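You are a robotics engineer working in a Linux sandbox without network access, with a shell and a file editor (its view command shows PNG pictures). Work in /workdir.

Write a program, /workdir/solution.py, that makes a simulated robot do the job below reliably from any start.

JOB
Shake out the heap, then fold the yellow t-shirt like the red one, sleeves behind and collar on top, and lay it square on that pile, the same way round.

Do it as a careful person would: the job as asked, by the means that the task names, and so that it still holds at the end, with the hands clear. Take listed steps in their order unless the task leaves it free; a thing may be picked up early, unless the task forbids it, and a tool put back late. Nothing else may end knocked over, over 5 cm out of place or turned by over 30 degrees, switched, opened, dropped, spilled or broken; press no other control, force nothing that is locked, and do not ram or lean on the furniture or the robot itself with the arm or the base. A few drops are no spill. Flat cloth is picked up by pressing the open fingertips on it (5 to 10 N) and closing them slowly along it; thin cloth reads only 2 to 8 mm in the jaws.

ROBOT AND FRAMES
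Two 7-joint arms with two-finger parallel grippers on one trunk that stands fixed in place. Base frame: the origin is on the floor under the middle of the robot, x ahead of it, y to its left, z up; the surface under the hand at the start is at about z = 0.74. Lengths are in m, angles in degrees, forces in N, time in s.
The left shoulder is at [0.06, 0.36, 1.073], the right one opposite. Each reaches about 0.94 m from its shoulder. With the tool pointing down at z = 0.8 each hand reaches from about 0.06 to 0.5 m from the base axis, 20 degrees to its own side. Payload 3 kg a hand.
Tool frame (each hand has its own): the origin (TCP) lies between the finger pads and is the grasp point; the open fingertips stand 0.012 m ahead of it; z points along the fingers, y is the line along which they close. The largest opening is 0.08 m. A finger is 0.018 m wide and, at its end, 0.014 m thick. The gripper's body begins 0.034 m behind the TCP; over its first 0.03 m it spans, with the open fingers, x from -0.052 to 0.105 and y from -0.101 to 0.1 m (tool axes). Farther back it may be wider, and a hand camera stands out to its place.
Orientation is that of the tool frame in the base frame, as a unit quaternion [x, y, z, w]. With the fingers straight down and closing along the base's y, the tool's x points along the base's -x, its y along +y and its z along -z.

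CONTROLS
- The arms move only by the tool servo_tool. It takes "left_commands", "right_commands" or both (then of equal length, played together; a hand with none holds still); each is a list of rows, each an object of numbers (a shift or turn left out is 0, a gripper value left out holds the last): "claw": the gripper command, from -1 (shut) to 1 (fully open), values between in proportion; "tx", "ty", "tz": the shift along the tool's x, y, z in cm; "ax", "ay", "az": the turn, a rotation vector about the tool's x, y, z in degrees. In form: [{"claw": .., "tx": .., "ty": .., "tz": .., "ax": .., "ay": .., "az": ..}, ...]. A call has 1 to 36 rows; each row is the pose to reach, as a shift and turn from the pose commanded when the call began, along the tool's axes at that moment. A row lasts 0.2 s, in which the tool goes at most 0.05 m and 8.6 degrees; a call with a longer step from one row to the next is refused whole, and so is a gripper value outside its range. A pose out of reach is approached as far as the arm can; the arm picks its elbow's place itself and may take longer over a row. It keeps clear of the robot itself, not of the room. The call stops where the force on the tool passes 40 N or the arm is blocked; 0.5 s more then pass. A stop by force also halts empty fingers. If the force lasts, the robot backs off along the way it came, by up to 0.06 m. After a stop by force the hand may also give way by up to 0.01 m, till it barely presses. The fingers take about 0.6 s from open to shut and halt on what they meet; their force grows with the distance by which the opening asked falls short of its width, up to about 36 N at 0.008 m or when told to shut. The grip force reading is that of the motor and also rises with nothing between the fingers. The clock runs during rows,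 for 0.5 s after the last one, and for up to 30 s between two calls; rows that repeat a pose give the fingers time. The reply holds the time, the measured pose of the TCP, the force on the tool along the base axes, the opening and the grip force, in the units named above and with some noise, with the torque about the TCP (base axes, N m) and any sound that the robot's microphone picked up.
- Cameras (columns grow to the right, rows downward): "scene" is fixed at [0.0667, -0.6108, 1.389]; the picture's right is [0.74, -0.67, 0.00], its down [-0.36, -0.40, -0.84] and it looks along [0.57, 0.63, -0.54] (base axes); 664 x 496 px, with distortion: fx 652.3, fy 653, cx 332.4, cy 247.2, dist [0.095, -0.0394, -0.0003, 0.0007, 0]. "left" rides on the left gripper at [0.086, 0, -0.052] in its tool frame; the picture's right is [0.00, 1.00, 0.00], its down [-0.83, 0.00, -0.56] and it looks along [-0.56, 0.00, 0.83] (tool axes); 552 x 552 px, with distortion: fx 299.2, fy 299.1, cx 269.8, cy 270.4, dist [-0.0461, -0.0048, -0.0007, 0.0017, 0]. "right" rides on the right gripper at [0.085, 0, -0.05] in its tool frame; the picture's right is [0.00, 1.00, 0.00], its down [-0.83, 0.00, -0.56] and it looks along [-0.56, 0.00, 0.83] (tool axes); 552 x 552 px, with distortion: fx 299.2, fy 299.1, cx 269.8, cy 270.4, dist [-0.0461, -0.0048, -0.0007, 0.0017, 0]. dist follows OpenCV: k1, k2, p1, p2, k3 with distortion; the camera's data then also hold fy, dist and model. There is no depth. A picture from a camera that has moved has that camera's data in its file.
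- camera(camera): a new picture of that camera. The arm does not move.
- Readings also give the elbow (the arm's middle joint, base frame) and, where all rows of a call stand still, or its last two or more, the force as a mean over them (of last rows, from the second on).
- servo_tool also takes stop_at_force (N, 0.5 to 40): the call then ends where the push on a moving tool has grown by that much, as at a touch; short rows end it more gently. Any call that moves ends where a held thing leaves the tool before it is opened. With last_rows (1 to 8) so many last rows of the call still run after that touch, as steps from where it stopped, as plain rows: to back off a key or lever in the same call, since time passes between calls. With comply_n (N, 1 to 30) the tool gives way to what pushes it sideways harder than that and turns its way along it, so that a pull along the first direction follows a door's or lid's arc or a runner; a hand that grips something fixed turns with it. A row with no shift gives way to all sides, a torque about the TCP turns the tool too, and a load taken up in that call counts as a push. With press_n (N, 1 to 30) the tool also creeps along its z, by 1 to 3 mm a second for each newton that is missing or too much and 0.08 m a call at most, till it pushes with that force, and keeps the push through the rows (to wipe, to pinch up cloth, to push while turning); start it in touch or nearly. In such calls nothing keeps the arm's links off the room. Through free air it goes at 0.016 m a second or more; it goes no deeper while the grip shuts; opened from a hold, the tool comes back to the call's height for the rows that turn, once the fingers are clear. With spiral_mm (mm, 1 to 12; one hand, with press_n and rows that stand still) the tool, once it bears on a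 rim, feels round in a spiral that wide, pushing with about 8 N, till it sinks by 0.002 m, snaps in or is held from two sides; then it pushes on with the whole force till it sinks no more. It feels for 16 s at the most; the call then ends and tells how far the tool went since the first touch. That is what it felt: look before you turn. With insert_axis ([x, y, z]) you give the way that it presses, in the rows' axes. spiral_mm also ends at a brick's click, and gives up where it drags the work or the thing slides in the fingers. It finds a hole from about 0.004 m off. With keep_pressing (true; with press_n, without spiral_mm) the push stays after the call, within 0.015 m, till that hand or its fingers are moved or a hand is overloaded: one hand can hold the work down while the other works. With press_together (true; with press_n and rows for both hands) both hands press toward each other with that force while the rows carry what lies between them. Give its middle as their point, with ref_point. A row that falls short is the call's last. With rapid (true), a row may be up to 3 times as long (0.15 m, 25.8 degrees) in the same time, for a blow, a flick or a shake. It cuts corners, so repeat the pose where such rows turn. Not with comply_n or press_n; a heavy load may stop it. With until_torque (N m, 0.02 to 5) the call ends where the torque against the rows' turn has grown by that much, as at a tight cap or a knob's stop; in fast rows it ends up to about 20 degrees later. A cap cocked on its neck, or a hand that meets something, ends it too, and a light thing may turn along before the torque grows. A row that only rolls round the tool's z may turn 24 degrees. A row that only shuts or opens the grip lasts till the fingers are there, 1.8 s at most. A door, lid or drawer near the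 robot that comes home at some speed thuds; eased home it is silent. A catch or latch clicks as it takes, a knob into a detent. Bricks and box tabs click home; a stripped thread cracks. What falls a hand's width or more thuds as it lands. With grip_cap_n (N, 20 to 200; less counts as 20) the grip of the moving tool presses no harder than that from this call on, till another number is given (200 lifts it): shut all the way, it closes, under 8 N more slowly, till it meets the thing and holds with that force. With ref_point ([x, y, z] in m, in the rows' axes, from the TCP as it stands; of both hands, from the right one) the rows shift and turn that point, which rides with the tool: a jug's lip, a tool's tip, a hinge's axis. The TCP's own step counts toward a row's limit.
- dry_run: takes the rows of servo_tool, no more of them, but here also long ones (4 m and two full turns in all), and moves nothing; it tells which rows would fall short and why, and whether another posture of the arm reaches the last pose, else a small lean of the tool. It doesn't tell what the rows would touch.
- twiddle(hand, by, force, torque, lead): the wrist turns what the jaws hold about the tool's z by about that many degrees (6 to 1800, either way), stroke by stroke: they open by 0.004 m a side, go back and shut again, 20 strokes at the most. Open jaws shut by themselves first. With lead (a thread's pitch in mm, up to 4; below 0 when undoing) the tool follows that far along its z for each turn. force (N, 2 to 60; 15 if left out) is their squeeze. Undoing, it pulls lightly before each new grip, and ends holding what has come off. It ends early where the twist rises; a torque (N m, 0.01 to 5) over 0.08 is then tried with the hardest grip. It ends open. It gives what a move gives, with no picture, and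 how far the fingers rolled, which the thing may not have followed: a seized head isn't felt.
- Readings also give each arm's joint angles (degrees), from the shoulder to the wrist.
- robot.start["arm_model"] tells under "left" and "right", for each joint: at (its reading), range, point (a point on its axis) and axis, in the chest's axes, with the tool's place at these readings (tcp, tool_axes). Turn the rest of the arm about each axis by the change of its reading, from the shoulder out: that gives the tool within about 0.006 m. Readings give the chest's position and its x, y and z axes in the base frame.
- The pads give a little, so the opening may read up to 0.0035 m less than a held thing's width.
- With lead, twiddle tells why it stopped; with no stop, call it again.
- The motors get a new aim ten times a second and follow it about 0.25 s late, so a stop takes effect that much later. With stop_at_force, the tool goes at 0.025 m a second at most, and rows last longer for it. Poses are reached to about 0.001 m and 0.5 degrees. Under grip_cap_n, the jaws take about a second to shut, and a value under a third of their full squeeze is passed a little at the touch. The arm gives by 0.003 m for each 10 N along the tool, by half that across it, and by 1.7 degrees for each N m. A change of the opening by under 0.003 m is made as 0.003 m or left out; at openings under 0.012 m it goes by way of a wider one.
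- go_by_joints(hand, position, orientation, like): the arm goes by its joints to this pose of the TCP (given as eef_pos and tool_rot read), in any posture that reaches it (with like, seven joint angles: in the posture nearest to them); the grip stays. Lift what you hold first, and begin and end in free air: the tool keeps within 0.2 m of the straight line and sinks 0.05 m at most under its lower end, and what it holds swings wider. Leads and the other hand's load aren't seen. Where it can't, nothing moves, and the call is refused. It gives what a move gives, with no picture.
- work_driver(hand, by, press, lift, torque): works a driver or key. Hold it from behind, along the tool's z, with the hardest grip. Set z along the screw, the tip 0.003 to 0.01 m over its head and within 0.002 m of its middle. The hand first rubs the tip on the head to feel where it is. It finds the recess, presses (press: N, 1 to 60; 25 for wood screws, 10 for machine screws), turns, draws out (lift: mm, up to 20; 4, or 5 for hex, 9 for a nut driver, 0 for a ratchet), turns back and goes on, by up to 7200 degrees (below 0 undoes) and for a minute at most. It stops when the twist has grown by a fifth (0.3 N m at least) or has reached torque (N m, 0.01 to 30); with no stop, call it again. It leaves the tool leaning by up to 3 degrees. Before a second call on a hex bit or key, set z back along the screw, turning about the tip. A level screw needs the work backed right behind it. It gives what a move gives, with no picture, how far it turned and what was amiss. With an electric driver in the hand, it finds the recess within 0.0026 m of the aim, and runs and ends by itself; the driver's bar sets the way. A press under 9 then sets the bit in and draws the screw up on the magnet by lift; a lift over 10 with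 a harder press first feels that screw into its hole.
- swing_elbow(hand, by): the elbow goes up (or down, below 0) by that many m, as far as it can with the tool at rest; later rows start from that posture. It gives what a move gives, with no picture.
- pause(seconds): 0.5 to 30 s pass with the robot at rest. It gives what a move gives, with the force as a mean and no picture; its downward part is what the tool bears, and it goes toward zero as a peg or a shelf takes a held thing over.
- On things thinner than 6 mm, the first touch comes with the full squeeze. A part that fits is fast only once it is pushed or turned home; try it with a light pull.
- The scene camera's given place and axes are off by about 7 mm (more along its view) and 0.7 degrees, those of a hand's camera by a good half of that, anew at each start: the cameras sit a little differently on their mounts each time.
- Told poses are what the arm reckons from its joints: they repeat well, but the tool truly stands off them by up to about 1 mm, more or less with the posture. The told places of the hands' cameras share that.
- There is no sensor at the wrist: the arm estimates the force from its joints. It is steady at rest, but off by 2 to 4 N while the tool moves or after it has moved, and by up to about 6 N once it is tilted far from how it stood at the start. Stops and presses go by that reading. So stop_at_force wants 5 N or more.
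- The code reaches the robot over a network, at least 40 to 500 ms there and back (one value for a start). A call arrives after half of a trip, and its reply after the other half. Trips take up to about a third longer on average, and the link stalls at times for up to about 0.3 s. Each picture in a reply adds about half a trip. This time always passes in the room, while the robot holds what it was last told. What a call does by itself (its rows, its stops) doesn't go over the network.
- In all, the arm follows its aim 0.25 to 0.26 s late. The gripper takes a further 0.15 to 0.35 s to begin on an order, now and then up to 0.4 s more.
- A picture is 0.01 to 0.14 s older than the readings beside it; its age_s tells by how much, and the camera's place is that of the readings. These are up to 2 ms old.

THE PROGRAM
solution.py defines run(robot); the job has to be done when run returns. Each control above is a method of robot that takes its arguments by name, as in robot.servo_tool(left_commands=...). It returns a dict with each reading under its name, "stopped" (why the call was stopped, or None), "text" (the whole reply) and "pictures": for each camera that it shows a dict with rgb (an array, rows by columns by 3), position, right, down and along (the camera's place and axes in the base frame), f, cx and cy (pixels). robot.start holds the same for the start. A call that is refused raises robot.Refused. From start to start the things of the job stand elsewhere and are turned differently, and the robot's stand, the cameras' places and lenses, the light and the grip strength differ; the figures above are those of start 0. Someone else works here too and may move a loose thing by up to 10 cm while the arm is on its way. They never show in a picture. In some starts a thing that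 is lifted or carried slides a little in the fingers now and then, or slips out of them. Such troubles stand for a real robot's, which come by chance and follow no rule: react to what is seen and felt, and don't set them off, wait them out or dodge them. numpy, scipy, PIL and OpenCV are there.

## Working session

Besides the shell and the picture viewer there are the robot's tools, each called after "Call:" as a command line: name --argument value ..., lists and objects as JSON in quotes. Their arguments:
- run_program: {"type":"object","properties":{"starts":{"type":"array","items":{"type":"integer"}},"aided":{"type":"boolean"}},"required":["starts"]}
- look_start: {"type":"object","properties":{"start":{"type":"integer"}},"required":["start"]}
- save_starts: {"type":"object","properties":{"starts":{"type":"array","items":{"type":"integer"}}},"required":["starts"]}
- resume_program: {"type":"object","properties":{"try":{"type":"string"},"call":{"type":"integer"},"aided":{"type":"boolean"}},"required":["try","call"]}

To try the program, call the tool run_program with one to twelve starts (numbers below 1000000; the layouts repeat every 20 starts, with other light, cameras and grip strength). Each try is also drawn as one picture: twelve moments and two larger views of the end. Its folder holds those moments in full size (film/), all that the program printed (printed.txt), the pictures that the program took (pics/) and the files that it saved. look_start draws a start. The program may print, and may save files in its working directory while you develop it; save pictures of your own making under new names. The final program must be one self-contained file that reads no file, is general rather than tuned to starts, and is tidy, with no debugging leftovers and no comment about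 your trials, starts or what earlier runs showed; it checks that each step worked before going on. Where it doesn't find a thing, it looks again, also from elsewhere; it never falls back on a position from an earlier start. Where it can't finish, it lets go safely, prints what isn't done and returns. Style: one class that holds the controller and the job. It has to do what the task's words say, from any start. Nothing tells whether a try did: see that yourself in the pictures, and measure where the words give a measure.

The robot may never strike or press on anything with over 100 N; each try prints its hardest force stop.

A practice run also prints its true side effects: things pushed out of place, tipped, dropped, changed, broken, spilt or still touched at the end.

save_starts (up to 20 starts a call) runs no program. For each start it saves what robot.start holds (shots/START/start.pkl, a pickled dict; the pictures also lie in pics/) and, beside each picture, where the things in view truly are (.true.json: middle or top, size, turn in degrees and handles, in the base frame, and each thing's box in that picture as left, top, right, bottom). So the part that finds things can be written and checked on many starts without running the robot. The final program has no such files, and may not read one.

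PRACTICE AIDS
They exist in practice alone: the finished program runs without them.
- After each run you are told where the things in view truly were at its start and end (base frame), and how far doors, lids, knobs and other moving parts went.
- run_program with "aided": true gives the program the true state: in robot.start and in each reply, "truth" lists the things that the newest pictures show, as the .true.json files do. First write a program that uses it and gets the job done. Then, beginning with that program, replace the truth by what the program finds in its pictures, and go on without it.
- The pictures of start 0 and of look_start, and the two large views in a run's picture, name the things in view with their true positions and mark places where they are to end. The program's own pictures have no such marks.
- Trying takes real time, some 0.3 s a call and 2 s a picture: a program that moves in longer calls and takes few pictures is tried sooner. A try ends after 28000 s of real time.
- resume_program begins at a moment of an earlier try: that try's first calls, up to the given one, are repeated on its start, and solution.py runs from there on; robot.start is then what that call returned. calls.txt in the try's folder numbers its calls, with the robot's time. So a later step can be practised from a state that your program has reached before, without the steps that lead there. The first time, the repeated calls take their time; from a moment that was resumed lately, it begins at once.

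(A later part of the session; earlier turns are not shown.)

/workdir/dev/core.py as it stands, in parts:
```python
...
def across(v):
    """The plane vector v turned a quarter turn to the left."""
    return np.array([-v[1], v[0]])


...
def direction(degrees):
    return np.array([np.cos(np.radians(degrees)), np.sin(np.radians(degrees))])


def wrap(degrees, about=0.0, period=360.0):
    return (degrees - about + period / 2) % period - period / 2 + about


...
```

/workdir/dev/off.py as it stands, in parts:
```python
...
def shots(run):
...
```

View /workdir/pics/m.png

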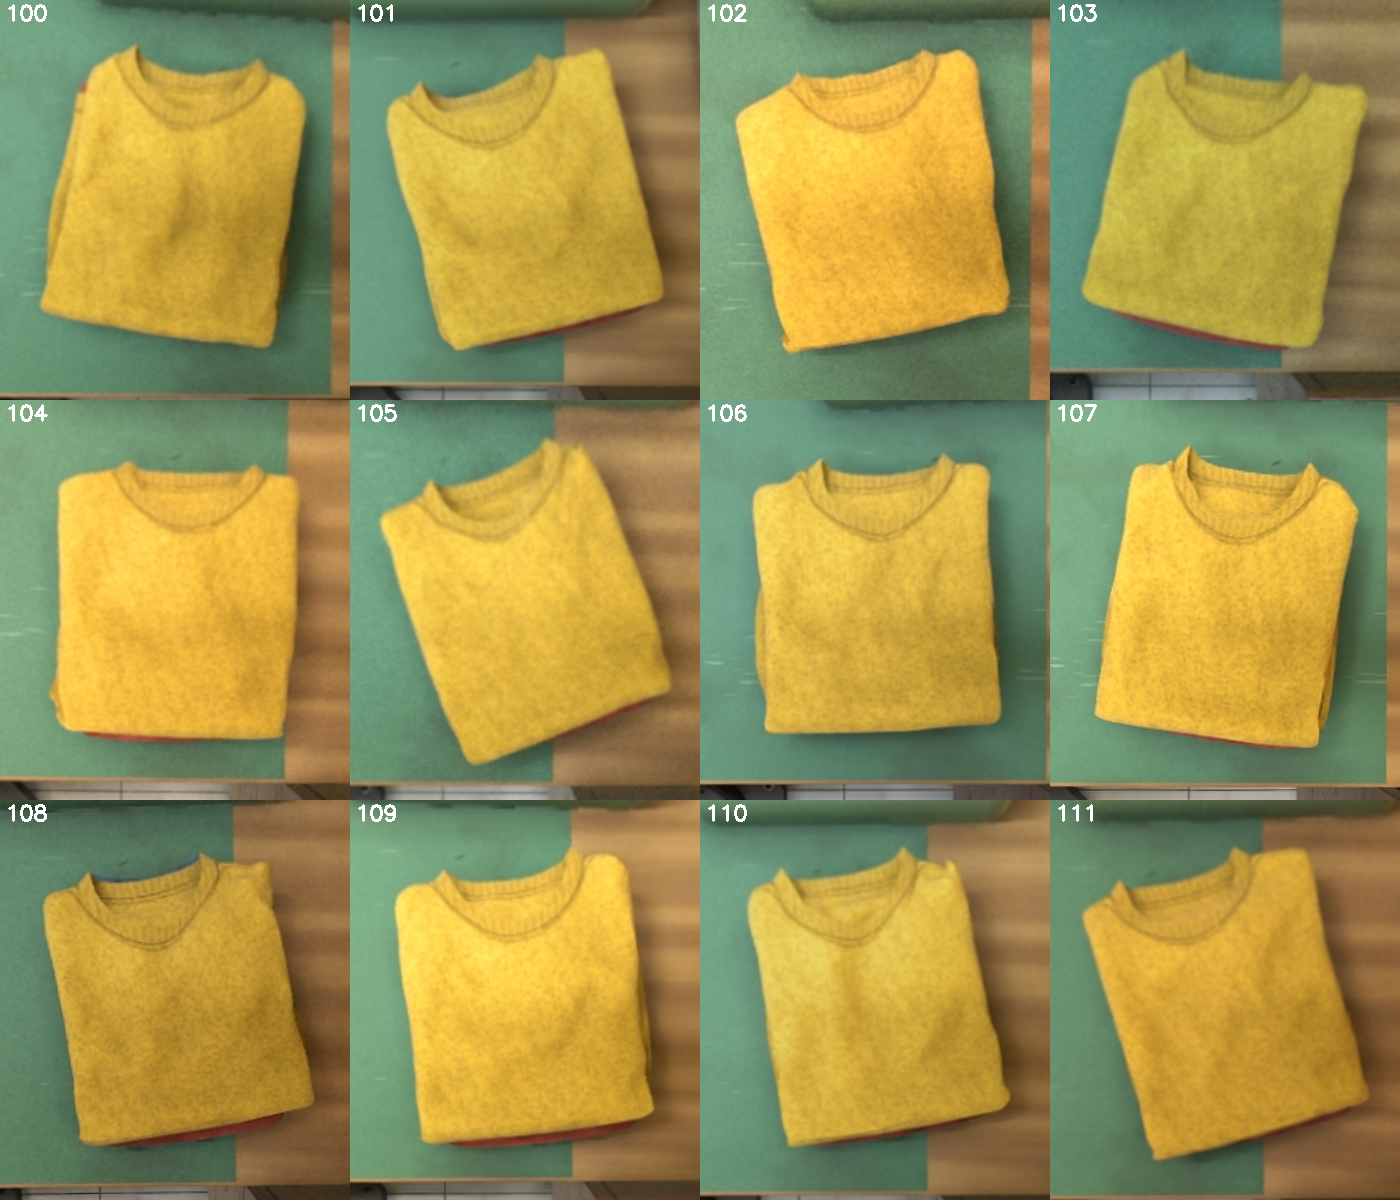

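```bash
cd /workdir; cat dev/fin.py; cat dev/stk.py; cat dev/wrap.py; ls runs | tail -15; cat runs/037_start105/log.txt | grep -n -i -E "stop|force|Trouble" | head -20
```

```text
"""fin.py run -> montage of the check_stack pictures, centred on the pile"""
import sys,glob; sys.path.insert(0,'/workdir/dev')
from off import *
who=sys.argv[2] if len(sys.argv)>2 else 'check_stack'; h=float(sys.argv[3]) if len(sys.argv)>3 else .06
T=[]
for d in sorted(glob.glob(f'/workdir/runs/{sys.argv[1]}_start*'),key=lambda d:int(d.split('start')[1])):
    k=d.split('start')[1]; f=ctl(f'{sys.argv[1]}_{k}')
    for s in [s for s in shots(f'{sys.argv[1]}_{k}') if who in s['who'] and s['cam']=='right' and 'look' in s['who']][-1:]:
        c=f.grid[f.cloth_mask(s['pic'],h)].mean(0)
        g=np.stack(np.meshgrid(c[0]+np.linspace(.16,-.16,400),c[1]+np.linspace(.14,-.14,350),indexing='ij'),-1)
        t=f.top_view(s['pic'],h,g).clip(0,255).astype('u1'); cv2.putText(t,k,(5,20),0,.7,(255,255,255),2); T.append(t)
while len(T)%4: T.append(T[0]*0)
Image.fromarray(np.vstack([np.hstack(T[i:i+4]) for i in range(0,len(T),4)])).save('/workdir/pics/m.png')
"""stk.py run -> how the stacking went, by the truth"""
import sys,glob,re; sys.path.insert(0,'/workdir/dev')
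from off import *
for d in sorted(glob.glob(f'/workdir/runs/{sys.argv[1]}_start*'),key=lambda d:int(d.split('start')[1])):
    k=d.split('start')[1]; f=ctl(f'{sys.argv[1]}_{k}'); S=shots(f'{sys.argv[1]}_{k}')
    A=[s for s in S if ('stack' in s['who'] or 'take_packet' in s['who']) and 'look' in s['who']]; B=[s for s in S if 'check_stack' in s['who']]
    if not A or not B: continue
    b=B[0]; a=[s for s in A if s['n']<b['n']][-1]
    def tr(s,nm): 
        o=[o for o in s['truth'] if nm in o['name']]
        return np.round(o[0].get('middle',o[0].get('centre')),3) if o else None
    pile=f.oblong(f.cloth_mask(a['pic'],PILE_HEIGHT,'red')); pk=f.oblong(f.cloth_mask(a['pic'],.015))
    h=PILE_HEIGHT+PACKET_HEIGHT-.004; top=f.oblong(f.cloth_mask(b['pic'],h))
    red=f.grid[f.colours(b['pic'],PILE_HEIGHT)['red']]; red=red[np.linalg.norm(red-top['centre'],axis=1)<.2]
    way=direction(pile['heading'])
    L=[l for l in open(d+'/log.txt') if re.match(r'\d+ stack',l) and int(l.split()[0])<b['n']][-1]
    hand=np.mean([eval(x) for x in re.findall(r'[LR](\[[^\]]*\])',L)],0)
    r=lambda p: 1000*((p[:2]-pile['centre'])@way)
    print(k,'pile seen',pile['centre'].round(3),'len %.3f'%pile['length'],'red true',tr(a,'red'),tr(b,'red'),'| packet len %.3f -> %.3f'%(pk['length'],top['length']),'hand %.0f'%r(hand),'fold end %.0f'%(r(top['centre'])-500*top['length']),'far end %.0f'%(r(top['centre'])+500*top['length']),'red end %.0f'%(np.sort([r(p) for p in red])[10] if len(red)>10 else 0), 'aside %.0f'%(1000*(top['centre']-pile['centre'])@across(way)),'turn %.1f'%(top['heading']-pile['heading']))

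import time, pickle, traceback, inspect
LOG = open('log.txt', 'w')
def log(*a): print(*a, file=LOG, flush=True)
def short(v):
    if isinstance(v, dict): return '{' + ' '.join(f'{k}={short(x)}' for k, x in v.items() if k not in ('rgb', 'inward', 'index')) + '}' if 'rgb' not in v else 'pic'
    if isinstance(v, np.ndarray) and v.shape == (15, 2): return '|'.join(','.join(f'{x*1000:.0f}' for x in c[::2]) for c in v.T[::-1])
    if isinstance(v, np.ndarray): return 'mask' if v.size > 40 else str(np.round(v, 3).tolist()).replace(' ', '')
    if isinstance(v, (list, tuple)): return '[' + ','.join(map(short, v)) + ']'
    if isinstance(v, float): return f'{v:.3f}'
    return str(v)
LIMIT = 700
class Late(BaseException): pass
class Proxy:
    def __init__(s, r):
        s.r = r; s.start = r.start; s.Refused = r.Refused; s.t0 = time.time(); s.truth = r.start.get('truth'); s.n = 0; s.late = False; s.shots = []
    def shirt(s):
        for o in (s.truth or []):
            if 'yellow' in o['name']: return o
    def __getattr__(s, name):
        def f(**k):
            who = [fr.function for fr in inspect.stack(0)[1:12] if fr.function not in ('play', 'move', 'go', 'picture', 'carry', 'run', '<module>', '<genexpr>', 'traced', 'overview', 'do_job', 'finish', 'succeeds', '_run_code', '_run_module_as_main')][:3]
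            if s.late: raise Late()
            try: rep = getattr(s.r, name)(**k)
            except s.r.Refused as e: log('REFUSED', who, e); raise
            s.n += 1
            s.late = rep.get('time', 0) > LIMIT
            if rep.get('truth'): s.truth = rep['truth']
            if name == 'camera':
                c = k['camera']; o = s.shirt()
                s.shots.append(dict(n=s.n, cam=c, who=who, pic={a: b for a, b in rep['pictures'][c].items() if a != 'rgb'}, truth=s.truth))
                pickle.dump(s.shots, open('shots.pkl', 'wb'))
                log(s.n, 'CAM', len(s.shots), c, '/'.join(who), *([o['lies_open'], 'top', o['top_z'], o['own_corners'], o['neck']] if o else []))
            elif 'time' in rep:
                odd = [l[:200] for l in rep['text'].split('\n') if any(w in l for w in ('reach', 'sound', 'short', 'left the', 'thud'))]
                log(s.n, '/'.join(who), f"t={rep['time']} r={time.time()-s.t0:.0f}", *[f"{h[0].upper()}{np.round(rep[h+'_eef_pos'],3).tolist()} F{rep[h+'_contact_force']} g{rep[h+'_finger_gap']*1000:.1f} j{rep.get(h+'_joint angles',[0]*7)[0]:.0f},{rep.get(h+'_joint angles',[0]*7)[4]:.0f}".replace(', ', ',') for h in HANDS if name != 'servo_tool' or h + '_commands' in k], ('STOP ' + rep['stopped'][:130]) if rep['stopped'] else '', *odd)
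            return rep
        return f
def trace(name):
    g = getattr(ShirtFolder, name)
    def traced(self, *a, **k):
        try: r = g(self, *a, **k)
        except RuntimeError as e: log('  !', name, e); raise
        log('  =', name, short([x for x in a if isinstance(x, str)] or ''), short([self.near, self.far, self.left, self.camera_error] if name == 'survey' else r)) if name != 'has_moved' or r else 0; return r
    setattr(ShirtFolder, name, traced)
for _n in 'survey has_moved find_hem flat_shirt neckline spread pull_taut lay_flat fold_sides fold_across fetch_pile stack check_stack restore_pile uncover_pile check_shape pile_creep'.split():
    if hasattr(ShirtFolder, _n): trace(_n)
def begin(robot):
    """Controller for a fresh or resumed try."""
    st = robot.start
    if 'arm_model' not in st:
        st['arm_model'] = {h: dict(point=[[0.06, 0.36 * SIDE[h], 0.0]]) for h in HANDS}
    st.setdefault('chest position', [0, 0, 1.073])
    px = Proxy(robot); f = ShirtFolder(px)
    for h in HANDS:
        f.read_attitude(h, [np.r_[f.place(h), -SIDE[h] * 60.0, 0, 0]])
    return px, f
def run(robot):
    px, f = begin(robot)
    try: f.do_job()
    except Late: print('dev time limit')
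def known(f, near, far, left, tilt=(0, 0, 0)):
    f.near, f.far, f.left, f.camera_error = near, far, left, np.array(tilt, float); f.middle = min(left - 0.235, 0.0); f.pile_size = (0.211, 0.17)
036_start96
036_start98
036_start99
037_start100
037_start101
037_start102
037_start103
037_start104
037_start105
037_start106
037_start107
037_start108
037_start109
037_start110
037_start111
24:20 pull_taut/spread/lay_flat t=44.2 r=325 L[0.464,0.216,1.171] F[-0.5,-3.6,2.0] g3.7 j32,-4 R[0.464,-0.217,1.169] F[0.4,2.6,-1.8] g3.7 j-85,-38 STOP stopped in row 14 (right hand): the force on the tool changed by as much as was asked; the commanded pose now lies on the row's li
146:120 push_pile/slide_pile/fetch_pile t=287.0 r=1900 R[0.37,-0.251,0.754] F[-3.3,2.1,0.4] g80.1 j-3,84 STOP stopped in row 36 (right hand): the force on the tool passed its limit at 40 N (the readings are from after the stop); the command
185:153 push_pile/slide_pile/restore_pile t=362.5 r=2278 R[0.366,-0.35,0.758] F[-0.4,-0.2,0.0] g80.1 j8,-86 STOP stopped in row 36 (right hand): the force on the tool passed its limit at 40 N (the readings are from after the stop); the command
```

```bash
cd /workdir; sed -n 135,200p runs/037_start105/log.txt | cut -c1-230
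```

```text
111 look/see_shirt/fold_across t=264.6 r=1862 L[0.382,0.421,1.1] F[-0.7,-2.3,2.6] g79.6 j2,-8 R[0.504,-0.039,1.23] F[-1.5,0.2,0.2] g80.1 j-27,-6 
112 CAM 26 right look/see_shirt/fold_across 0.27 top 0.782 [[0.696, 0.013, 0.754], [0.695, 0.008, 0.749], [0.649, -0.019, 0.752], [0.688, -0.004, 0.771]] [0.763, 0.007, 0.742]
  = check_shape  {centre=[0.656,0.015] heading=0.206 length=0.231 limits=91,89,91,89,87,85,80,84|91,91,89,87,85,85,84,82}
  = fold_across  {centre=[0.656,0.015] heading=0.206 length=0.231 limits=91,89,91,89,87,85,80,84|91,91,89,87,85,85,84,82}
113 get_ready/slide_pile/fetch_pile t=267.9 r=1867 R[0.5,-0.239,0.97] F[-1.4,-0.4,0.1] g80.1 j-31,11 
114 get_ready/slide_pile/fetch_pile t=270.4 r=1870 L[0.382,0.421,1.1] F[0.2,-0.5,3.0] g79.6 j2,-8 R[0.5,-0.24,0.97] F[0.1,1.0,-0.8] g80.1 j13,0 
115 look/see_pile/slide_pile t=273.5 r=1874 L[0.38,0.42,1.1] F[2.2,-0.3,2.3] g79.6 j2,-8 R[0.432,-0.581,1.099] F[-0.5,0.8,-1.0] g80.1 j-15,-9 
116 CAM 27 right look/see_pile/slide_pile 0.27 top 0.782 [[0.696, 0.013, 0.754], [0.695, 0.008, 0.749], [0.649, -0.019, 0.752], [0.688, -0.004, 0.771]] [0.763, 0.007, 0.742]
117 push_pile/slide_pile/fetch_pile t=276.3 r=1879 R[0.482,-0.706,0.829] F[-1.6,1.8,0.4] g80.1 j-25,18 
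118 CAM 28 right has_moved/push_pile/slide_pile 0.27 top 0.782 [[0.696, 0.013, 0.754], [0.695, 0.008, 0.749], [0.649, -0.019, 0.752], [0.688, -0.004, 0.771]] [0.763, 0.007, 0.742]
119 push_pile/slide_pile/fetch_pile t=279.0 r=1883 R[0.477,-0.688,0.755] F[0.9,1.4,0.0] g80.1 j-26,22 
120 push_pile/slide_pile/fetch_pile t=287.0 r=1900 R[0.37,-0.251,0.754] F[-3.3,2.1,0.4] g80.1 j-3,84 STOP stopped in row 36 (right hand): the force on the tool passed its limit at 40 N (the readings are from after the stop); the c
121 push_pile/slide_pile/fetch_pile t=289.4 r=1904 R[0.369,-0.28,0.904] F[-3.1,0.9,-0.8] g80.1 j-0,28 
122 look/see_pile/slide_pile t=292.5 r=1908 L[0.38,0.42,1.1] F[0.2,-1.3,2.9] g79.6 j2,-8 R[0.373,-0.142,1.1] F[-0.6,-0.1,-0.9] g80.1 j18,12 
123 CAM 29 right look/see_pile/slide_pile 0.27 top 0.782 [[0.696, 0.013, 0.754], [0.695, 0.008, 0.749], [0.649, -0.019, 0.752], [0.688, -0.004, 0.771]] [0.763, 0.007, 0.742]
124 push_pile/slide_pile/fetch_pile t=295.6 r=1913 R[0.37,-0.28,0.829] F[-0.6,0.8,-0.9] g80.1 j6,43 
125 CAM 30 right has_moved/push_pile/slide_pile 0.27 top 0.782 [[0.696, 0.013, 0.754], [0.695, 0.008, 0.749], [0.649, -0.019, 0.752], [0.688, -0.004, 0.771]] [0.763, 0.007, 0.742]
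126 push_pile/slide_pile/fetch_pile t=298.4 r=1917 R[0.371,-0.263,0.755] F[-1.6,-0.3,-0.5] g80.1 j2,83 
127 push_pile/slide_pile/fetch_pile t=302.4 r=1925 R[0.376,-0.093,0.756] F[-0.6,2.4,-2.0] g80.1 j31,64 
128 push_pile/slide_pile/fetch_pile t=304.9 r=1928 R[0.376,-0.122,0.905] F[-1.0,2.5,-1.6] g80.1 j36,24 
129 look/see_pile/slide_pile t=307.9 r=1932 L[0.38,0.42,1.1] F[1.2,-2.8,0.0] g79.6 j2,-8 R[0.376,0.015,1.101] F[-0.2,-0.4,-0.5] g80.1 j44,11 
130 CAM 31 right look/see_pile/slide_pile 0.27 top 0.782 [[0.696, 0.013, 0.754], [0.695, 0.008, 0.749], [0.649, -0.019, 0.752], [0.688, -0.004, 0.771]] [0.763, 0.007, 0.742]
  = fetch_pile  None
131 look/see_shirt/take_packet t=310.2 r=1936 L[0.381,0.42,1.1] F[-0.1,-1.9,0.3] g79.6 j2,-8 R[0.504,-0.04,1.229] F[-0.2,0.0,-1.4] g80.1 j37,9 
132 CAM 32 right look/see_shirt/take_packet 0.27 top 0.782 [[0.696, 0.013, 0.754], [0.695, 0.008, 0.749], [0.649, -0.019, 0.752], [0.688, -0.004, 0.771]] [0.763, 0.007, 0.742]
133 get_ready/take_packet/stack t=313.2 r=1940 L[0.499,0.24,0.969] F[0.8,-0.5,2.6] g79.6 j23,-2 R[0.5,-0.24,0.971] F[-1.7,0.5,-1.9] g80.1 j30,-3 
134 get_ready/take_packet/stack t=317.7 r=1945 L[0.499,0.24,0.969] F[0.8,-1.4,3.2] g79.6 j23,-1 R[0.5,-0.24,0.97] F[0.8,1.8,-1.6] g80.1 j-82,-50 
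135 pinch/take_packet/stack t=319.6 r=1953 L[0.55,0.085,0.777] F[-0.5,-1.2,1.8] g35.6 j28,18 R[0.559,-0.055,0.777] F[-2.3,0.9,0.8] g36.3 j-27,-65 
136 CAM 33 left has_moved/pinch/take_packet 0.27 top 0.782 [[0.696, 0.013, 0.754], [0.695, 0.008, 0.749], [0.649, -0.019, 0.752], [0.687, -0.004, 0.771]] [0.763, 0.007, 0.742]
137 pinch/take_packet/stack t=321.5 r=1974 L[0.552,0.085,0.765] F[-0.8,-1.2,3.4] g35.6 j27,18 R[0.557,-0.054,0.764] F[-0.5,0.8,2.3] g36.3 j-26,-67 
138 pinch/take_packet/stack t=325.6 r=2032 L[0.567,0.083,0.76] F[-2.8,-1.6,7.7] g7.5 j26,18 R[0.573,-0.052,0.762] F[-8.5,-0.1,9.5] g7.9 j-25,-66 
139 stack t=329.3 r=2086 L[0.316,0.078,0.83] F[1.2,-1.0,0.5] g7.7 j38,26 R[0.321,-0.062,0.828] F[-1.3,2.7,-0.9] g7.3 j-39,-70 
140 CAM 34 left pile_creep/stack 0.23 top 0.839 [[0.455, 0.006, 0.796], [0.455, -0.014, 0.797], [0.403, -0.029, 0.792], [0.44, -0.015, 0.814]] [0.494, -0.003, 0.757]
141 CAM 35 right pile_creep/stack 0.23 top 0.839 [[0.455, 0.006, 0.796], [0.455, -0.014, 0.797], [0.402, -0.029, 0.792], [0.44, -0.015, 0.814]] [0.494, -0.003, 0.757]
  = pile_creep  0.013
142 stack t=332.3 r=2124 L[0.269,0.076,0.808] F[-0.6,-2.9,3.4] g7.7 j39,38 R[0.275,-0.064,0.808] F[-1.3,2.1,2.8] g7.5 j-33,-80 
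143 let_go/stack t=335.2 r=2154 L[0.269,0.076,0.928] F[-2.0,-0.8,-1.5] g39.6 j41,21 R[0.274,-0.064,0.928] F[-1.3,2.2,-1.5] g40.5 j-67,-56 
  = stack  None
144 look/check_stack t=338.2 r=2157 L[0.38,0.42,1.1] F[0.4,-2.1,2.1] g79.6 j-1,-6 R[0.366,0.011,1.1] F[0.2,0.6,-0.5] g80.1 j-59,-7 
145 CAM 36 right look/check_stack 0.27 top 0.821 [[0.415, 0.005, 0.796], [0.414, -0.015, 0.797], [0.362, -0.03, 0.792], [0.398, -0.016, 0.814]] [0.472, -0.003, 0.783]
  = check_shape  {centre=[0.366,0.007] heading=0.748 length=0.222 limits=92,91,93,93,91,90,90,88|90,93,93,91,91,90,90,88}
  = neckline  0.083
  = check_stack  None
146 get_ready/slide_pile/restore_pile t=341.3 r=2162 R[0.5,-0.241,0.97] F[-2.2,1.6,-0.3] g80.1 j-79,-58 
147 get_ready/slide_pile/restore_pile t=346.1 r=2166 L[0.381,0.42,1.1] F[-0.4,-1.4,1.4] g79.6 j-1,-6 R[0.5,-0.24,0.969] F[-0.6,1.2,-2.6] g80.1 j12,1 
148 look/see_pile/slide_pile t=348.4 r=2170 L[0.38,0.42,1.1] F[-1.0,-1.4,0.8] g79.6 j-1,-6 R[0.364,0.009,1.099] F[-3.3,0.4,-1.0] g80.1 j19,14 
149 CAM 37 right look/see_pile/slide_pile 0.27 top 0.821 [[0.415, 0.005, 0.796], [0.414, -0.015, 0.797], [0.362, -0.03, 0.792], [0.398, -0.016, 0.814]] [0.472, -0.003, 0.783]
150 push_pile/slide_pile/restore_pile t=351.5 r=2175 R[0.364,0.143,0.83] F[-1.6,1.8,1.5] g80.1 j39,-31 
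151 CAM 38 right has_moved/push_pile/slide_pile 0.27 top 0.821 [[0.415, 0.005, 0.796], [0.414, -0.015, 0.797], [0.362, -0.03, 0.792], [0.398, -0.016, 0.814]] [0.472, -0.003, 0.783]
152 push_pile/slide_pile/restore_pile t=354.2 r=2179 R[0.362,0.126,0.757] F[-0.4,0.8,0.2] g80.1 j40,-34 
153 push_pile/slide_pile/restore_pile t=362.5 r=2278 R[0.366,-0.35,0.758] F[-0.4,-0.2,0.0] g80.1 j8,-86 STOP stopped in row 36 (right hand): the force on the tool passed its limit at 40 N (the readings are from after the stop); th
154 push_pile/slide_pile/restore_pile t=364.1 r=2280 R[0.358,-0.32,0.907] F[-0.3,-0.5,-0.7] g80.1 j14,-36 
155 look/see_pile/slide_pile t=366.4 r=2282 L[0.38,0.42,1.1] F[1.1,0.3,1.6] g79.6 j-1,-6 R[0.391,-0.456,1.101] F[-2.6,1.2,-1.0] g80.1 j-7,-6 
156 CAM 39 right look/see_pile/slide_pile 0.28 top 0.821 [[0.44, -0.446, 0.796], [0.442, -0.466, 0.797], [0.393, -0.489, 0.792], [0.426, -0.469, 0.814]] [0.498, -0.446, 0.783]
157 push_pile/slide_pile/restore_pile t=369.4 r=2287 R[0.411,-0.584,0.829] F[-1.3,3.5,-1.2] g80.1 j-22,20 
158 CAM 40 right has_moved/push_pile/slide_pile 0.28 top 0.821 [[0.44, -0.446, 0.796], [0.442, -0.466, 0.797], [0.393, -0.489, 0.792], [0.426, -0.469, 0.814]] [0.498, -0.446, 0.783]
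159 push_pile/slide_pile/restore_pile t=372.2 r=2294 R[0.409,-0.567,0.755] F[-0.8,1.0,-1.1] g80.1 j-24,32 
160 push_pile/slide_pile/restore_pile t=380.3 r=2367 R[0.432,-0.47,0.756] F[-1.3,-2.2,-2.4] g80.1 j-15,40 
161 push_pile/slide_pile/restore_pile t=383.2 r=2387 R[0.473,-0.462,0.756] F[-1.2,0.9,-3.3] g80.1 j-12,27 
162 push_pile/slide_pile/restore_pile t=385.0 r=2391 R[0.485,-0.49,0.906] F[-1.2,2.8,-1.2] g80.1 j-10,13 
163 look/see_pile/slide_pile t=387.1 r=2394 L[0.379,0.42,1.1] F[0.7,-0.8,2.8] g79.6 j-1,-6 R[0.43,-0.361,1.102] F[-2.1,0.6,1.0] g80.1 j2,-1 
164 CAM 41 right look/see_pile/slide_pile 0.28 top 0.821 [[0.484, -0.338, 0.796], [0.486, -0.358, 0.797], [0.436, -0.378, 0.791], [0.47, -0.361, 0.814]] [0.544, -0.341, 0.783]
165 push_pile/slide_pile/restore_pile t=390.1 r=2399 R[0.421,-0.208,0.83] F[-1.2,1.0,2.5] g80.1 j19,-41 
166 CAM 42 right has_moved/push_pile/slide_pile 0.28 top 0.821 [[0.484, -0.338, 0.796], [0.486, -0.358, 0.797], [0.436, -0.378, 0.791], [0.47, -0.361, 0.814]] [0.544, -0.341, 0.783]
167 push_pile/slide_pile/restore_pile t=392.9 r=2404 R[0.423,-0.224,0.757] F[-1.3,2.4,1.0] g80.1 j19,-54 
168 push_pile/slide_pile/restore_pile t=399.4 r=2476 R[0.388,-0.482,0.758] F[0.5,2.5,0.2] g80.1 j-1,-121 
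```

```bash
cd /workdir; cat > dev/rb.py <<'E'
"""rb.py run -> red and blue by the truth through a try"""
import sys,glob,re; sys.path.insert(0,'/workdir/dev')
from off import *
for d in sorted(glob.glob(f'/workdir/runs/{sys.argv[1]}_start*'),key=lambda d:int(d.split('start')[1])):
    k=d.split('start')[1]; S=shots(f'{sys.argv[1]}_{k}')
    last=None; out=[]
    for s in S:
        T={o['name']:o for o in (s['truth'] or [])}
        r=[o for n,o in T.items() if 'red' in n]; b=[o for n,o in T.items() if 'blue' in n]
        if r and b:
            v=(np.array(r[0].get('middle',r[0].get('centre')))-np.array(b[0].get('middle',b[0].get('centre'))))[:2]*1000
            if last is None or np.abs(v-last).max()>2.5:
                out.append(f"{s['n']}:{s['who'][0] if s['who'][0]!='look' else s['who'][1]}({v[0]:.0f},{v[1]:.0f})"); last=v
    print(k,*out)
print(S[-1]['truth'])
E
python dev/rb.py 037
```

```text
100 8:see_pile(-10,2) 94:see_pile(-11,-4) 104:pile_creep(-23,-4) 121:see_pile(-18,7)
101 8:see_pile(-10,-12) 100:has_moved(-10,-7) 104:pile_creep(-20,-8) 121:see_pile(-18,-11)
102 8:see_pile(-10,-13) 101:has_moved(-10,-2) 105:pile_creep(-22,-2) 121:see_pile(-22,-10)
103 8:see_pile(-9,2) 103:has_moved(-8,-6) 107:pile_creep(-16,-5) 124:see_pile(-12,9)
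104 8:see_pile(-11,-5) 108:see_pile(-8,-2) 118:pile_creep(-17,-1)
105 8:see_pile(-8,-8) 136:has_moved(-10,-3) 140:pile_creep(-27,-3) 156:see_pile(-25,-8) 171:see_pile(-22,-4)
106 8:see_pile(-11,-5) 95:see_pile(-8,-1)
107 8:see_pile(-10,4) 123:see_pile(-11,-4) 133:pile_creep(-21,-4) 150:see_pile(-17,9)
108 8:see_pile(-11,-12) 124:see_pile(-10,-9) 134:pile_creep(-41,-12) 151:see_pile(-37,-10)
109 8:see_pile(-12,-10) 107:pile_creep(-21,-7)
110 8:see_pile(-11,-12) 128:has_moved(-10,-6) 132:pile_creep(-31,-8) 149:see_pile(-28,-10)
111 8:see_pile(-10,-12) 124:see_pile(-9,-5) 134:pile_creep(-15,-5) 151:see_pile(-13,-8)
[{'name': 'yellow t-shirt', 'centre': [0.426, -0.573, 0.794], 'corners': [[0.303, -0.511, 0.796], [0.354, -0.688, 0.789], [0.553, -0.637, 0.793], [0.505, -0.452, 0.787]], 'top_z': 0.819, 'own_corners': [[0.487, -0.539, 0.787], [0.495, -0.571, 0.79], [0.474, -0.58, 0.794], [0.476, -0.592, 0.813]], 'lies_open': 0.28, 'neck': [0.533, -0.533, 0.782]}, {'name': 'folded red t-shirt', 'centre': [0.426, -0.575, 0.771], 'size': [0.189, 0.229, 0.021], 'yaw': -78.0, 'tilt': 0, 'foot_top_z': [0.761, 0.782]}, {'name': 'folded blue t-shirt', 'centre': [0.439, -0.567, 0.75], 'size': [0.189, 0.229, 0.021], 'yaw': -78.0, 'tilt': 0, 'foot_top_z': [0.738, 0.762]}, {'name': 'green washing tub', 'centre': [0.719, -0.58, 0.782], 'size': [0.3, 0.224, 0.085], 'yaw': -89.0, 'tilt': 0, 'foot_top_z': [0.74, 0.825]}]
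```

```bash
cd /workdir; cat > dev/disp.py <<'E'
"""disp.py run -> end displacement of red and blue, yellow against both"""
import sys,glob,re; sys.path.insert(0,'/workdir/dev')
from off import *
for d in sorted(glob.glob(f'/workdir/runs/{sys.argv[1]}_start*'),key=lambda d:int(d.split('start')[1])):
    k=d.split('start')[1]; S=shots(f'{sys.argv[1]}_{k}')
    def get(s,n): return next((o for o in (s['truth'] or []) if n in o['name']),None)
    a=next(s for s in S if get(s,'red') and get(s,'blue')); b=[s for s in S if get(s,'red') and get(s,'blue') and get(s,'yellow')][-1]
    mm=lambda v:np.round(np.array(v)[:2]*1000).astype(int)
    r,bl,y=get(b,'red'),get(b,'blue'),get(b,'yellow')
    way=direction(wrap(r['yaw']+90,0,180)); M=np.c_[way,across(way)]
    print(k,'red moved',mm(np.subtract(r['centre'],get(a,'red')['centre'])),wrap(r['yaw']-get(a,'red')['yaw']),'blue moved',mm(np.subtract(bl['centre'],get(a,'blue')['centre'])),wrap(bl['yaw']-get(a,'blue')['yaw']),
      'y-red',mm(np.subtract(y['centre'],r['centre'])[:2]@M),'y-blue',mm(np.subtract(y['centre'],bl['centre'])[:2]@M),'corners',[mm(np.subtract(c,r['centre'])[:2]@M).tolist() for c in y['corners']],'top',y['top_z'])
E
python dev/disp.py 037; grep -H "push_pile.*STOP" runs/0[23]*/log.txt | cut -c1-200
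```

```text
100 red moved [4 5] -3.0 blue moved [12  0] 0.0 y-red [-13  -5] y-blue [-32   0] corners [[-110, -93], [97, -92], [94, 78], [-107, 91]] top 0.815
101 red moved [-3  2] -2.0 blue moved [5 1] 1.0 y-red [-2  2] y-blue [-21  -5] corners [[-104, 83], [-96, -93], [107, -83], [98, 93]] top 0.814
102 red moved [ 3 13] -4.0 blue moved [15 10] 0.0 y-red [-6 -4] y-blue [-29 -10] corners [[-109, 86], [-106, -88], [108, -88], [89, 99]] top 0.815
103 red moved [-13   7] -3.0 blue moved [-10   0] 1.0 y-red [-2 -3] y-blue [-16   3] corners [[-88, -100], [106, -89], [90, 89], [-95, 92]] top 0.816
104 red moved [-14   6] -2.0 blue moved [-8  1] 1.0 y-red [-1 -3] y-blue [-18  -3] corners [[-104, -89], [105, -102], [105, 89], [-87, 96]] top 0.815
105 red moved [-18   3] -4.0 blue moved [-4 -1] 0.0 y-red [-3 -4] y-blue [-26  -1] corners [[-108, 81], [-99, -88], [114, -79], [104, 91]] top 0.821
106 red moved [2 4] -3.0 blue moved [1 0] 1.0 y-red [-9 -2] y-blue [-19  -3] corners [[-111, 86], [-102, -102], [98, -90], [86, 97]] top 0.813
107 red moved [-6  7] -2.0 blue moved [1 2] 0.0 y-red [-3  1] y-blue [-22   7] corners [[-97, -91], [106, -79], [103, 95], [-105, 92]] top 0.812
108 red moved [1 8] -4.0 blue moved [27  6] 1.0 y-red [ 0 -7] y-blue [-38 -12] corners [[-98, 87], [-89, -108], [104, -93], [101, 89]] top 0.821
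109 red moved [-16   3] -2.0 blue moved [-7 -2] 1.0 y-red [2 0] y-blue [-19  -3] corners [[-93, 97], [-88, -93], [108, -79], [103, 96]] top 0.817
110 red moved [-5  5] -2.0 blue moved [12  3] 0.0 y-red [-3 -2] y-blue [-32  -7] corners [[-103, 86], [-100, -88], [103, -78], [105, 84]] top 0.818
111 red moved [-2  6] -2.0 blue moved [1 2] 1.0 y-red [0 2] y-blue [-14  -3] corners [[-107, 88], [-94, -96], [111, -87], [103, 104]] top 0.819
runs/023_start22/log.txt:96 push_pile/slide_pile/fetch_pile t=203.2 r=1623 R[0.344,-0.093,0.754] F[0.6,0.5,1.1] g80.0 j21,73 STOP stopped in row 36 (right hand): the force on the tool passed its limit
runs/023_start23/log.txt:122 push_pile/slide_pile/return_pile t=276.5 r=1942 R[0.733,-0.84,0.775] F[-1.6,2.5,11.7] g80.0 j-29,34 STOP stopped in row 17 (right hand): the force on the tool passed its l
runs/023_start23/log.txt:132 push_pile/slide_pile/return_pile t=296.0 r=1994 R[0.746,-0.84,0.778] F[-0.2,1.2,2.8] g80.0 j-29,29 STOP stopped in row 8 (right hand): the force on the tool passed its lim
runs/023_start23/log.txt:142 push_pile/slide_pile/return_pile t=317.4 r=2056 R[0.744,-0.802,0.771] F[-1.1,1.2,7.2] g80.0 j-27,25 STOP stopped in row 16 (right hand): the force on the tool passed its l
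runs/023_start35/log.txt:144 push_pile/slide_pile/return_pile t=285.4 r=2021 R[0.687,-0.93,0.81] F[-1.1,0.5,5.1] g80.1 j-36,38 STOP stopped in row 6 (right hand): the force on the tool passed its limi
runs/023_start35/log.txt:150 push_pile/slide_pile/return_pile t=293.4 r=2045 R[0.681,-0.922,0.782] F[-2.5,2.2,-6.9] g80.1 j-37,35 STOP stopped in row 6 (right hand): the force on the tool passed its l
runs/023_start35/log.txt:159 push_pile/slide_pile/return_pile t=307.4 r=2075 R[0.698,-0.931,0.785] F[-1.7,0.4,2.9] g76.8 j-39,33 STOP stopped in row 9 (right hand): the force on the tool passed its li
runs/027_start55/log.txt:149 push_pile/slide_pile/restore_pile t=310.4 r=1679 R[0.393,-0.262,0.759] F[2.0,2.3,-0.1] g80.1 j14,-65 STOP stopped in row 30 (right hand): the force on the tool passed its 
runs/027_start55/log.txt:156 push_pile/slide_pile/restore_pile t=320.9 r=1708 R[0.416,-0.314,0.757] F[1.4,0.8,-0.5] g80.1 j9,-69 STOP stopped in row 7 (right hand): the force on the tool passed its li
runs/029_start63/log.txt:91 push_pile/slide_pile/fetch_pile t=188.1 r=1223 R[0.387,-0.236,0.754] F[0.7,1.0,1.5] g80.0 j-1,60 STOP stopped in row 35 (right hand): the force on the tool passed its limit
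runs/029_start66/log.txt:117 push_pile/slide_pile/restore_pile t=237.9 r=1542 R[0.387,-0.224,0.761] F[-0.6,1.5,-0.5] g80.1 j15,-59 STOP stopped in row 26 (right hand): the force on the tool passed its
runs/029_start69/log.txt:119 push_pile/slide_pile/restore_pile t=228.7 r=1490 R[0.387,-0.277,0.757] F[1.3,0.5,0.3] g79.6 j12,-65 STOP stopped in row 31 (right hand): the force on the tool passed its l
runs/037_start105/log.txt:120 push_pile/slide_pile/fetch_pile t=287.0 r=1900 R[0.37,-0.251,0.754] F[-3.3,2.1,0.4] g80.1 j-3,84 STOP stopped in row 36 (right hand): the force on the tool passed its lim
runs/037_start105/log.txt:153 push_pile/slide_pile/restore_pile t=362.5 r=2278 R[0.366,-0.35,0.758] F[-0.4,-0.2,0.0] g80.1 j8,-86 STOP stopped in row 36 (right hand): the force on the tool passed its 
```

```bash
cd /workdir; for k in 108 110 105; do echo == $k; grep -E "= survey|take_packet|^[0-9]+ stack|creep" runs/037_start$k/log.txt | cut -c1-200; done; cat dev/b.sh; cat dev/seq.py; sed -n 1,5p runs/037_start108/calls.txt; sed -n 125,137p runs/037_start108/calls.txt | cut -c1-150
```

```text
== 108
  = survey  [0.264,0.839,0.214,[-0.004,-0.005,-0.008]]
125 look/see_shirt/take_packet t=265.2 r=1769 L[0.38,0.42,1.1] F[-0.8,0.9,0.3] g79.5 j-8,-2 R[0.503,-0.061,1.23] F[-1.2,0.0,0.5] g80.1 j28,7 
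126 CAM 30 right look/see_shirt/take_packet 0.28 top 0.779 [[0.712, 0.006, 0.746], [0.7, -0.03, 0.746], [0.676, -0.047, 0.756], [0.659, -0.025, 0.745]] [0.76, 0.001, 0.742]
127 get_ready/take_packet/stack t=267.7 r=1775 L[0.498,0.239,0.97] F[0.1,0.6,0.2] g79.5 j10,1 R[0.499,-0.239,0.97] F[-0.2,0.1,0.7] g80.1 j23,-1 
128 get_ready/take_packet/stack t=271.8 r=1781 L[0.499,0.239,0.97] F[-0.5,0.1,0.5] g79.5 j10,1 R[0.5,-0.24,0.97] F[1.1,0.9,0.8] g80.1 j-82,-50 
129 pinch/take_packet/stack t=273.6 r=1790 L[0.552,0.049,0.777] F[0.0,0.8,-1.0] g35.8 j21,4 R[0.558,-0.092,0.777] F[-0.7,0.1,1.2] g36.1 j-33,-67 
130 CAM 31 left has_moved/pinch/take_packet 0.28 top 0.779 [[0.712, 0.006, 0.746], [0.7, -0.03, 0.746], [0.676, -0.047, 0.756], [0.659, -0.025, 0.745]] [0.76, 0.001, 0.742]
131 pinch/take_packet/stack t=275.0 r=1812 L[0.552,0.048,0.765] F[-0.1,1.3,1.7] g35.8 j21,4 R[0.558,-0.091,0.764] F[0.2,0.0,2.6] g36.1 j-32,-68 
132 pinch/take_packet/stack t=278.9 r=1867 L[0.567,0.049,0.762] F[-3.9,-0.3,8.4] g8.4 j21,3 R[0.573,-0.087,0.761] F[-5.0,-2.2,8.0] g8.4 j-30,-67 
133 stack t=282.5 r=1915 L[0.308,0.005,0.83] F[0.7,1.1,-0.6] g8.4 j35,7 R[0.33,-0.132,0.829] F[0.1,-0.7,0.0] g7.6 j-58,-74 
134 CAM 32 left pile_creep/stack 0.24 top 0.838 [[0.465, -0.021, 0.784], [0.459, -0.058, 0.788], [0.435, -0.081, 0.798], [0.419, -0.056, 0.787]] [0.487, -0.032, 0.757]
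135 CAM 33 right pile_creep/stack 0.24 top 0.838 [[0.465, -0.021, 0.784], [0.459, -0.058, 0.788], [0.435, -0.081, 0.798], [0.419, -0.056, 0.787]] [0.487, -0.032, 0.757]
  = pile_creep  0.026
136 stack t=286.1 r=1967 L[0.247,-0.004,0.808] F[1.6,0.0,1.6] g8.4 j44,4 R[0.272,-0.142,0.808] F[-0.1,0.3,2.1] g7.6 j-44,-40 
== 110
  = survey  [0.264,0.841,0.315,[-0.004,-0.001,-0.005]]
123 look/see_shirt/take_packet t=238.9 r=1641 L[0.38,0.42,1.1] F[0.4,1.0,-0.8] g80.0 j-2,-5 R[0.504,-0.04,1.229] F[0.4,0.6,-1.1] g79.8 j27,8 
124 CAM 29 right look/see_shirt/take_packet 0.26 top 0.779 [[0.712, -0.002, 0.755], [0.699, -0.023, 0.753], [0.657, -0.049, 0.753], [0.665, -0.022, 0.749]] [0.757, 0.004, 0.746]
125 get_ready/take_packet/stack t=240.8 r=1645 L[0.501,0.24,0.969] F[0.1,2.4,-0.3] g80.0 j18,-1 R[0.499,-0.239,0.971] F[1.2,1.3,-1.8] g79.8 j20,-0 
126 get_ready/take_packet/stack t=244.8 r=1649 L[0.5,0.24,0.97] F[-0.4,1.4,-0.5] g80.0 j18,-1 R[0.5,-0.24,0.97] F[1.6,0.8,-1.8] g79.8 j-82,-50 
127 pinch/take_packet/stack t=246.9 r=1661 L[0.546,0.058,0.777] F[0.0,0.5,-0.6] g36.0 j26,11 R[0.554,-0.08,0.776] F[2.1,0.5,-0.1] g36.3 j-31,-67 
128 CAM 30 left has_moved/pinch/take_packet 0.26 top 0.778 [[0.712, -0.002, 0.755], [0.699, -0.023, 0.753], [0.657, -0.049, 0.753], [0.665, -0.022, 0.749]] [0.757, 0.004, 0.746]
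129 pinch/take_packet/stack t=248.0 r=1679 L[0.546,0.058,0.766] F[-0.7,2.3,0.8] g36.0 j26,11 R[0.556,-0.082,0.765] F[0.8,1.3,0.0] g36.3 j-30,-68 
130 pinch/take_packet/stack t=251.8 r=1752 L[0.561,0.056,0.761] F[-5.7,-1.2,8.3] g7.3 j25,11 R[0.572,-0.08,0.761] F[-3.4,-0.8,7.1] g8.5 j-29,-67 
131 stack t=255.2 r=1823 L[0.313,0.041,0.829] F[1.8,1.6,0.3] g7.2 j36,18 R[0.326,-0.098,0.829] F[1.3,1.1,-1.6] g8.3 j-49,-72 
132 CAM 31 left pile_creep/stack 0.24 top 0.835 [[0.476, -0.007, 0.793], [0.46, -0.032, 0.795], [0.417, -0.062, 0.796], [0.429, -0.033, 0.791]] [0.496, -0.006, 0.764]
133 CAM 32 right pile_creep/stack 0.24 top 0.835 [[0.476, -0.007, 0.793], [0.46, -0.032, 0.795], [0.417, -0.062, 0.796], [0.429, -0.033, 0.791]] [0.496, -0.006, 0.764]
  = pile_creep  0.016
134 stack t=257.1 r=1860 L[0.263,0.034,0.809] F[1.3,1.4,0.9] g7.3 j41,19 R[0.276,-0.105,0.808] F[1.4,1.1,-0.5] g8.3 j-44,-83 
== 105
  = survey  [0.263,0.839,0.264,[0.0,0.001,-0.002]]
131 look/see_shirt/take_packet t=310.2 r=1936 L[0.381,0.42,1.1] F[-0.1,-1.9,0.3] g79.6 j2,-8 R[0.504,-0.04,1.229] F[-0.2,0.0,-1.4] g80.1 j37,9 
132 CAM 32 right look/see_shirt/take_packet 0.27 top 0.782 [[0.696, 0.013, 0.754], [0.695, 0.008, 0.749], [0.649, -0.019, 0.752], [0.688, -0.004, 0.771]] [0.763, 0.007, 0.742]
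133 get_ready/take_packet/stack t=313.2 r=1940 L[0.499,0.24,0.969] F[0.8,-0.5,2.6] g79.6 j23,-2 R[0.5,-0.24,0.971] F[-1.7,0.5,-1.9] g80.1 j30,-3 
134 get_ready/take_packet/stack t=317.7 r=1945 L[0.499,0.24,0.969] F[0.8,-1.4,3.2] g79.6 j23,-1 R[0.5,-0.24,0.97] F[0.8,1.8,-1.6] g80.1 j-82,-50 
135 pinch/take_packet/stack t=319.6 r=1953 L[0.55,0.085,0.777] F[-0.5,-1.2,1.8] g35.6 j28,18 R[0.559,-0.055,0.777] F[-2.3,0.9,0.8] g36.3 j-27,-65 
136 CAM 33 left has_moved/pinch/take_packet 0.27 top 0.782 [[0.696, 0.013, 0.754], [0.695, 0.008, 0.749], [0.649, -0.019, 0.752], [0.687, -0.004, 0.771]] [0.763, 0.007, 0.742]
137 pinch/take_packet/stack t=321.5 r=1974 L[0.552,0.085,0.765] F[-0.8,-1.2,3.4] g35.6 j27,18 R[0.557,-0.054,0.764] F[-0.5,0.8,2.3] g36.3 j-26,-67 
138 pinch/take_packet/stack t=325.6 r=2032 L[0.567,0.083,0.76] F[-2.8,-1.6,7.7] g7.5 j26,18 R[0.573,-0.052,0.762] F[-8.5,-0.1,9.5] g7.9 j-25,-66 
139 stack t=329.3 r=2086 L[0.316,0.078,0.83] F[1.2,-1.0,0.5] g7.7 j38,26 R[0.321,-0.062,0.828] F[-1.3,2.7,-0.9] g7.3 j-39,-70 
140 CAM 34 left pile_creep/stack 0.23 top 0.839 [[0.455, 0.006, 0.796], [0.455, -0.014, 0.797], [0.403, -0.029, 0.792], [0.44, -0.015, 0.814]] [0.494, -0.003, 0.757]
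141 CAM 35 right pile_creep/stack 0.23 top 0.839 [[0.455, 0.006, 0.796], [0.455, -0.014, 0.797], [0.402, -0.029, 0.792], [0.44, -0.015, 0.814]] [0.494, -0.003, 0.757]
  = pile_creep  0.013
142 stack t=332.3 r=2124 L[0.269,0.076,0.808] F[-0.6,-2.9,3.4] g7.7 j39,38 R[0.275,-0.064,0.808] F[-1.3,2.1,2.8] g7.5 j-33,-80 
#!/bin/bash
cat /workdir/dev/core.py /workdir/dev/wrap.py - > /workdir/solution.py
"""seq.py run_start res first count [per_row] -> all overviews of a lane"""
import sys,os; sys.path.insert(0,'/workdir/dev')
from off import *
res=float(sys.argv[2])/1000; W=.3; T=[]; per=int(sys.argv[3])
for spec in sys.argv[4:]:
    k,a,b=spec.split(':'); f=ctl(f'{sys.argv[1]}_{k}')
    g=np.stack(np.meshgrid(np.arange(f.near+.55,f.near-.07,-res)[:int(.6/res)],np.arange(f.middle+W,f.middle-W-.01,-res)[:int(2*W/res)],indexing='ij'),-1)
    for s in [s for s in shots(f'{sys.argv[1]}_{k}') if 'see_shirt' in s['who'] and int(a)<=s['n']<=int(b)]:
        t=f.top_view(s['pic'],.008,g); t=(t*min(1.3,215/np.percentile(t[...,0],97))).clip(0,255).astype('u1'); cv2.putText(t,f"{k}:{s['n']}",(3,14),0,.5,(255,255,255),1); T.append(t)
while len(T)%per: T.append(T[0]*0)
Image.fromarray(np.vstack([np.hstack(T[i:i+per]) for i in range(0,len(T),per)])).save('/workdir/pics/m.png')
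1 3.8 s servo_tool
2 4.0 s camera
3 7.1 s servo_tool
4 7.3 s camera
5 9.1 s servo_tool
125 265.2 s servo_tool
126 265.4 s camera
127 267.7 s servo_tool
128 271.8 s go_by_joints
129 273.6 s servo_tool
130 273.8 s camera
131 275.0 s servo_tool
132 278.9 s servo_tool
133 282.5 s servo_tool
134 282.7 s camera
135 283.0 s camera
136 286.1 s servo_tool
137 288.6 s servo_tool
```

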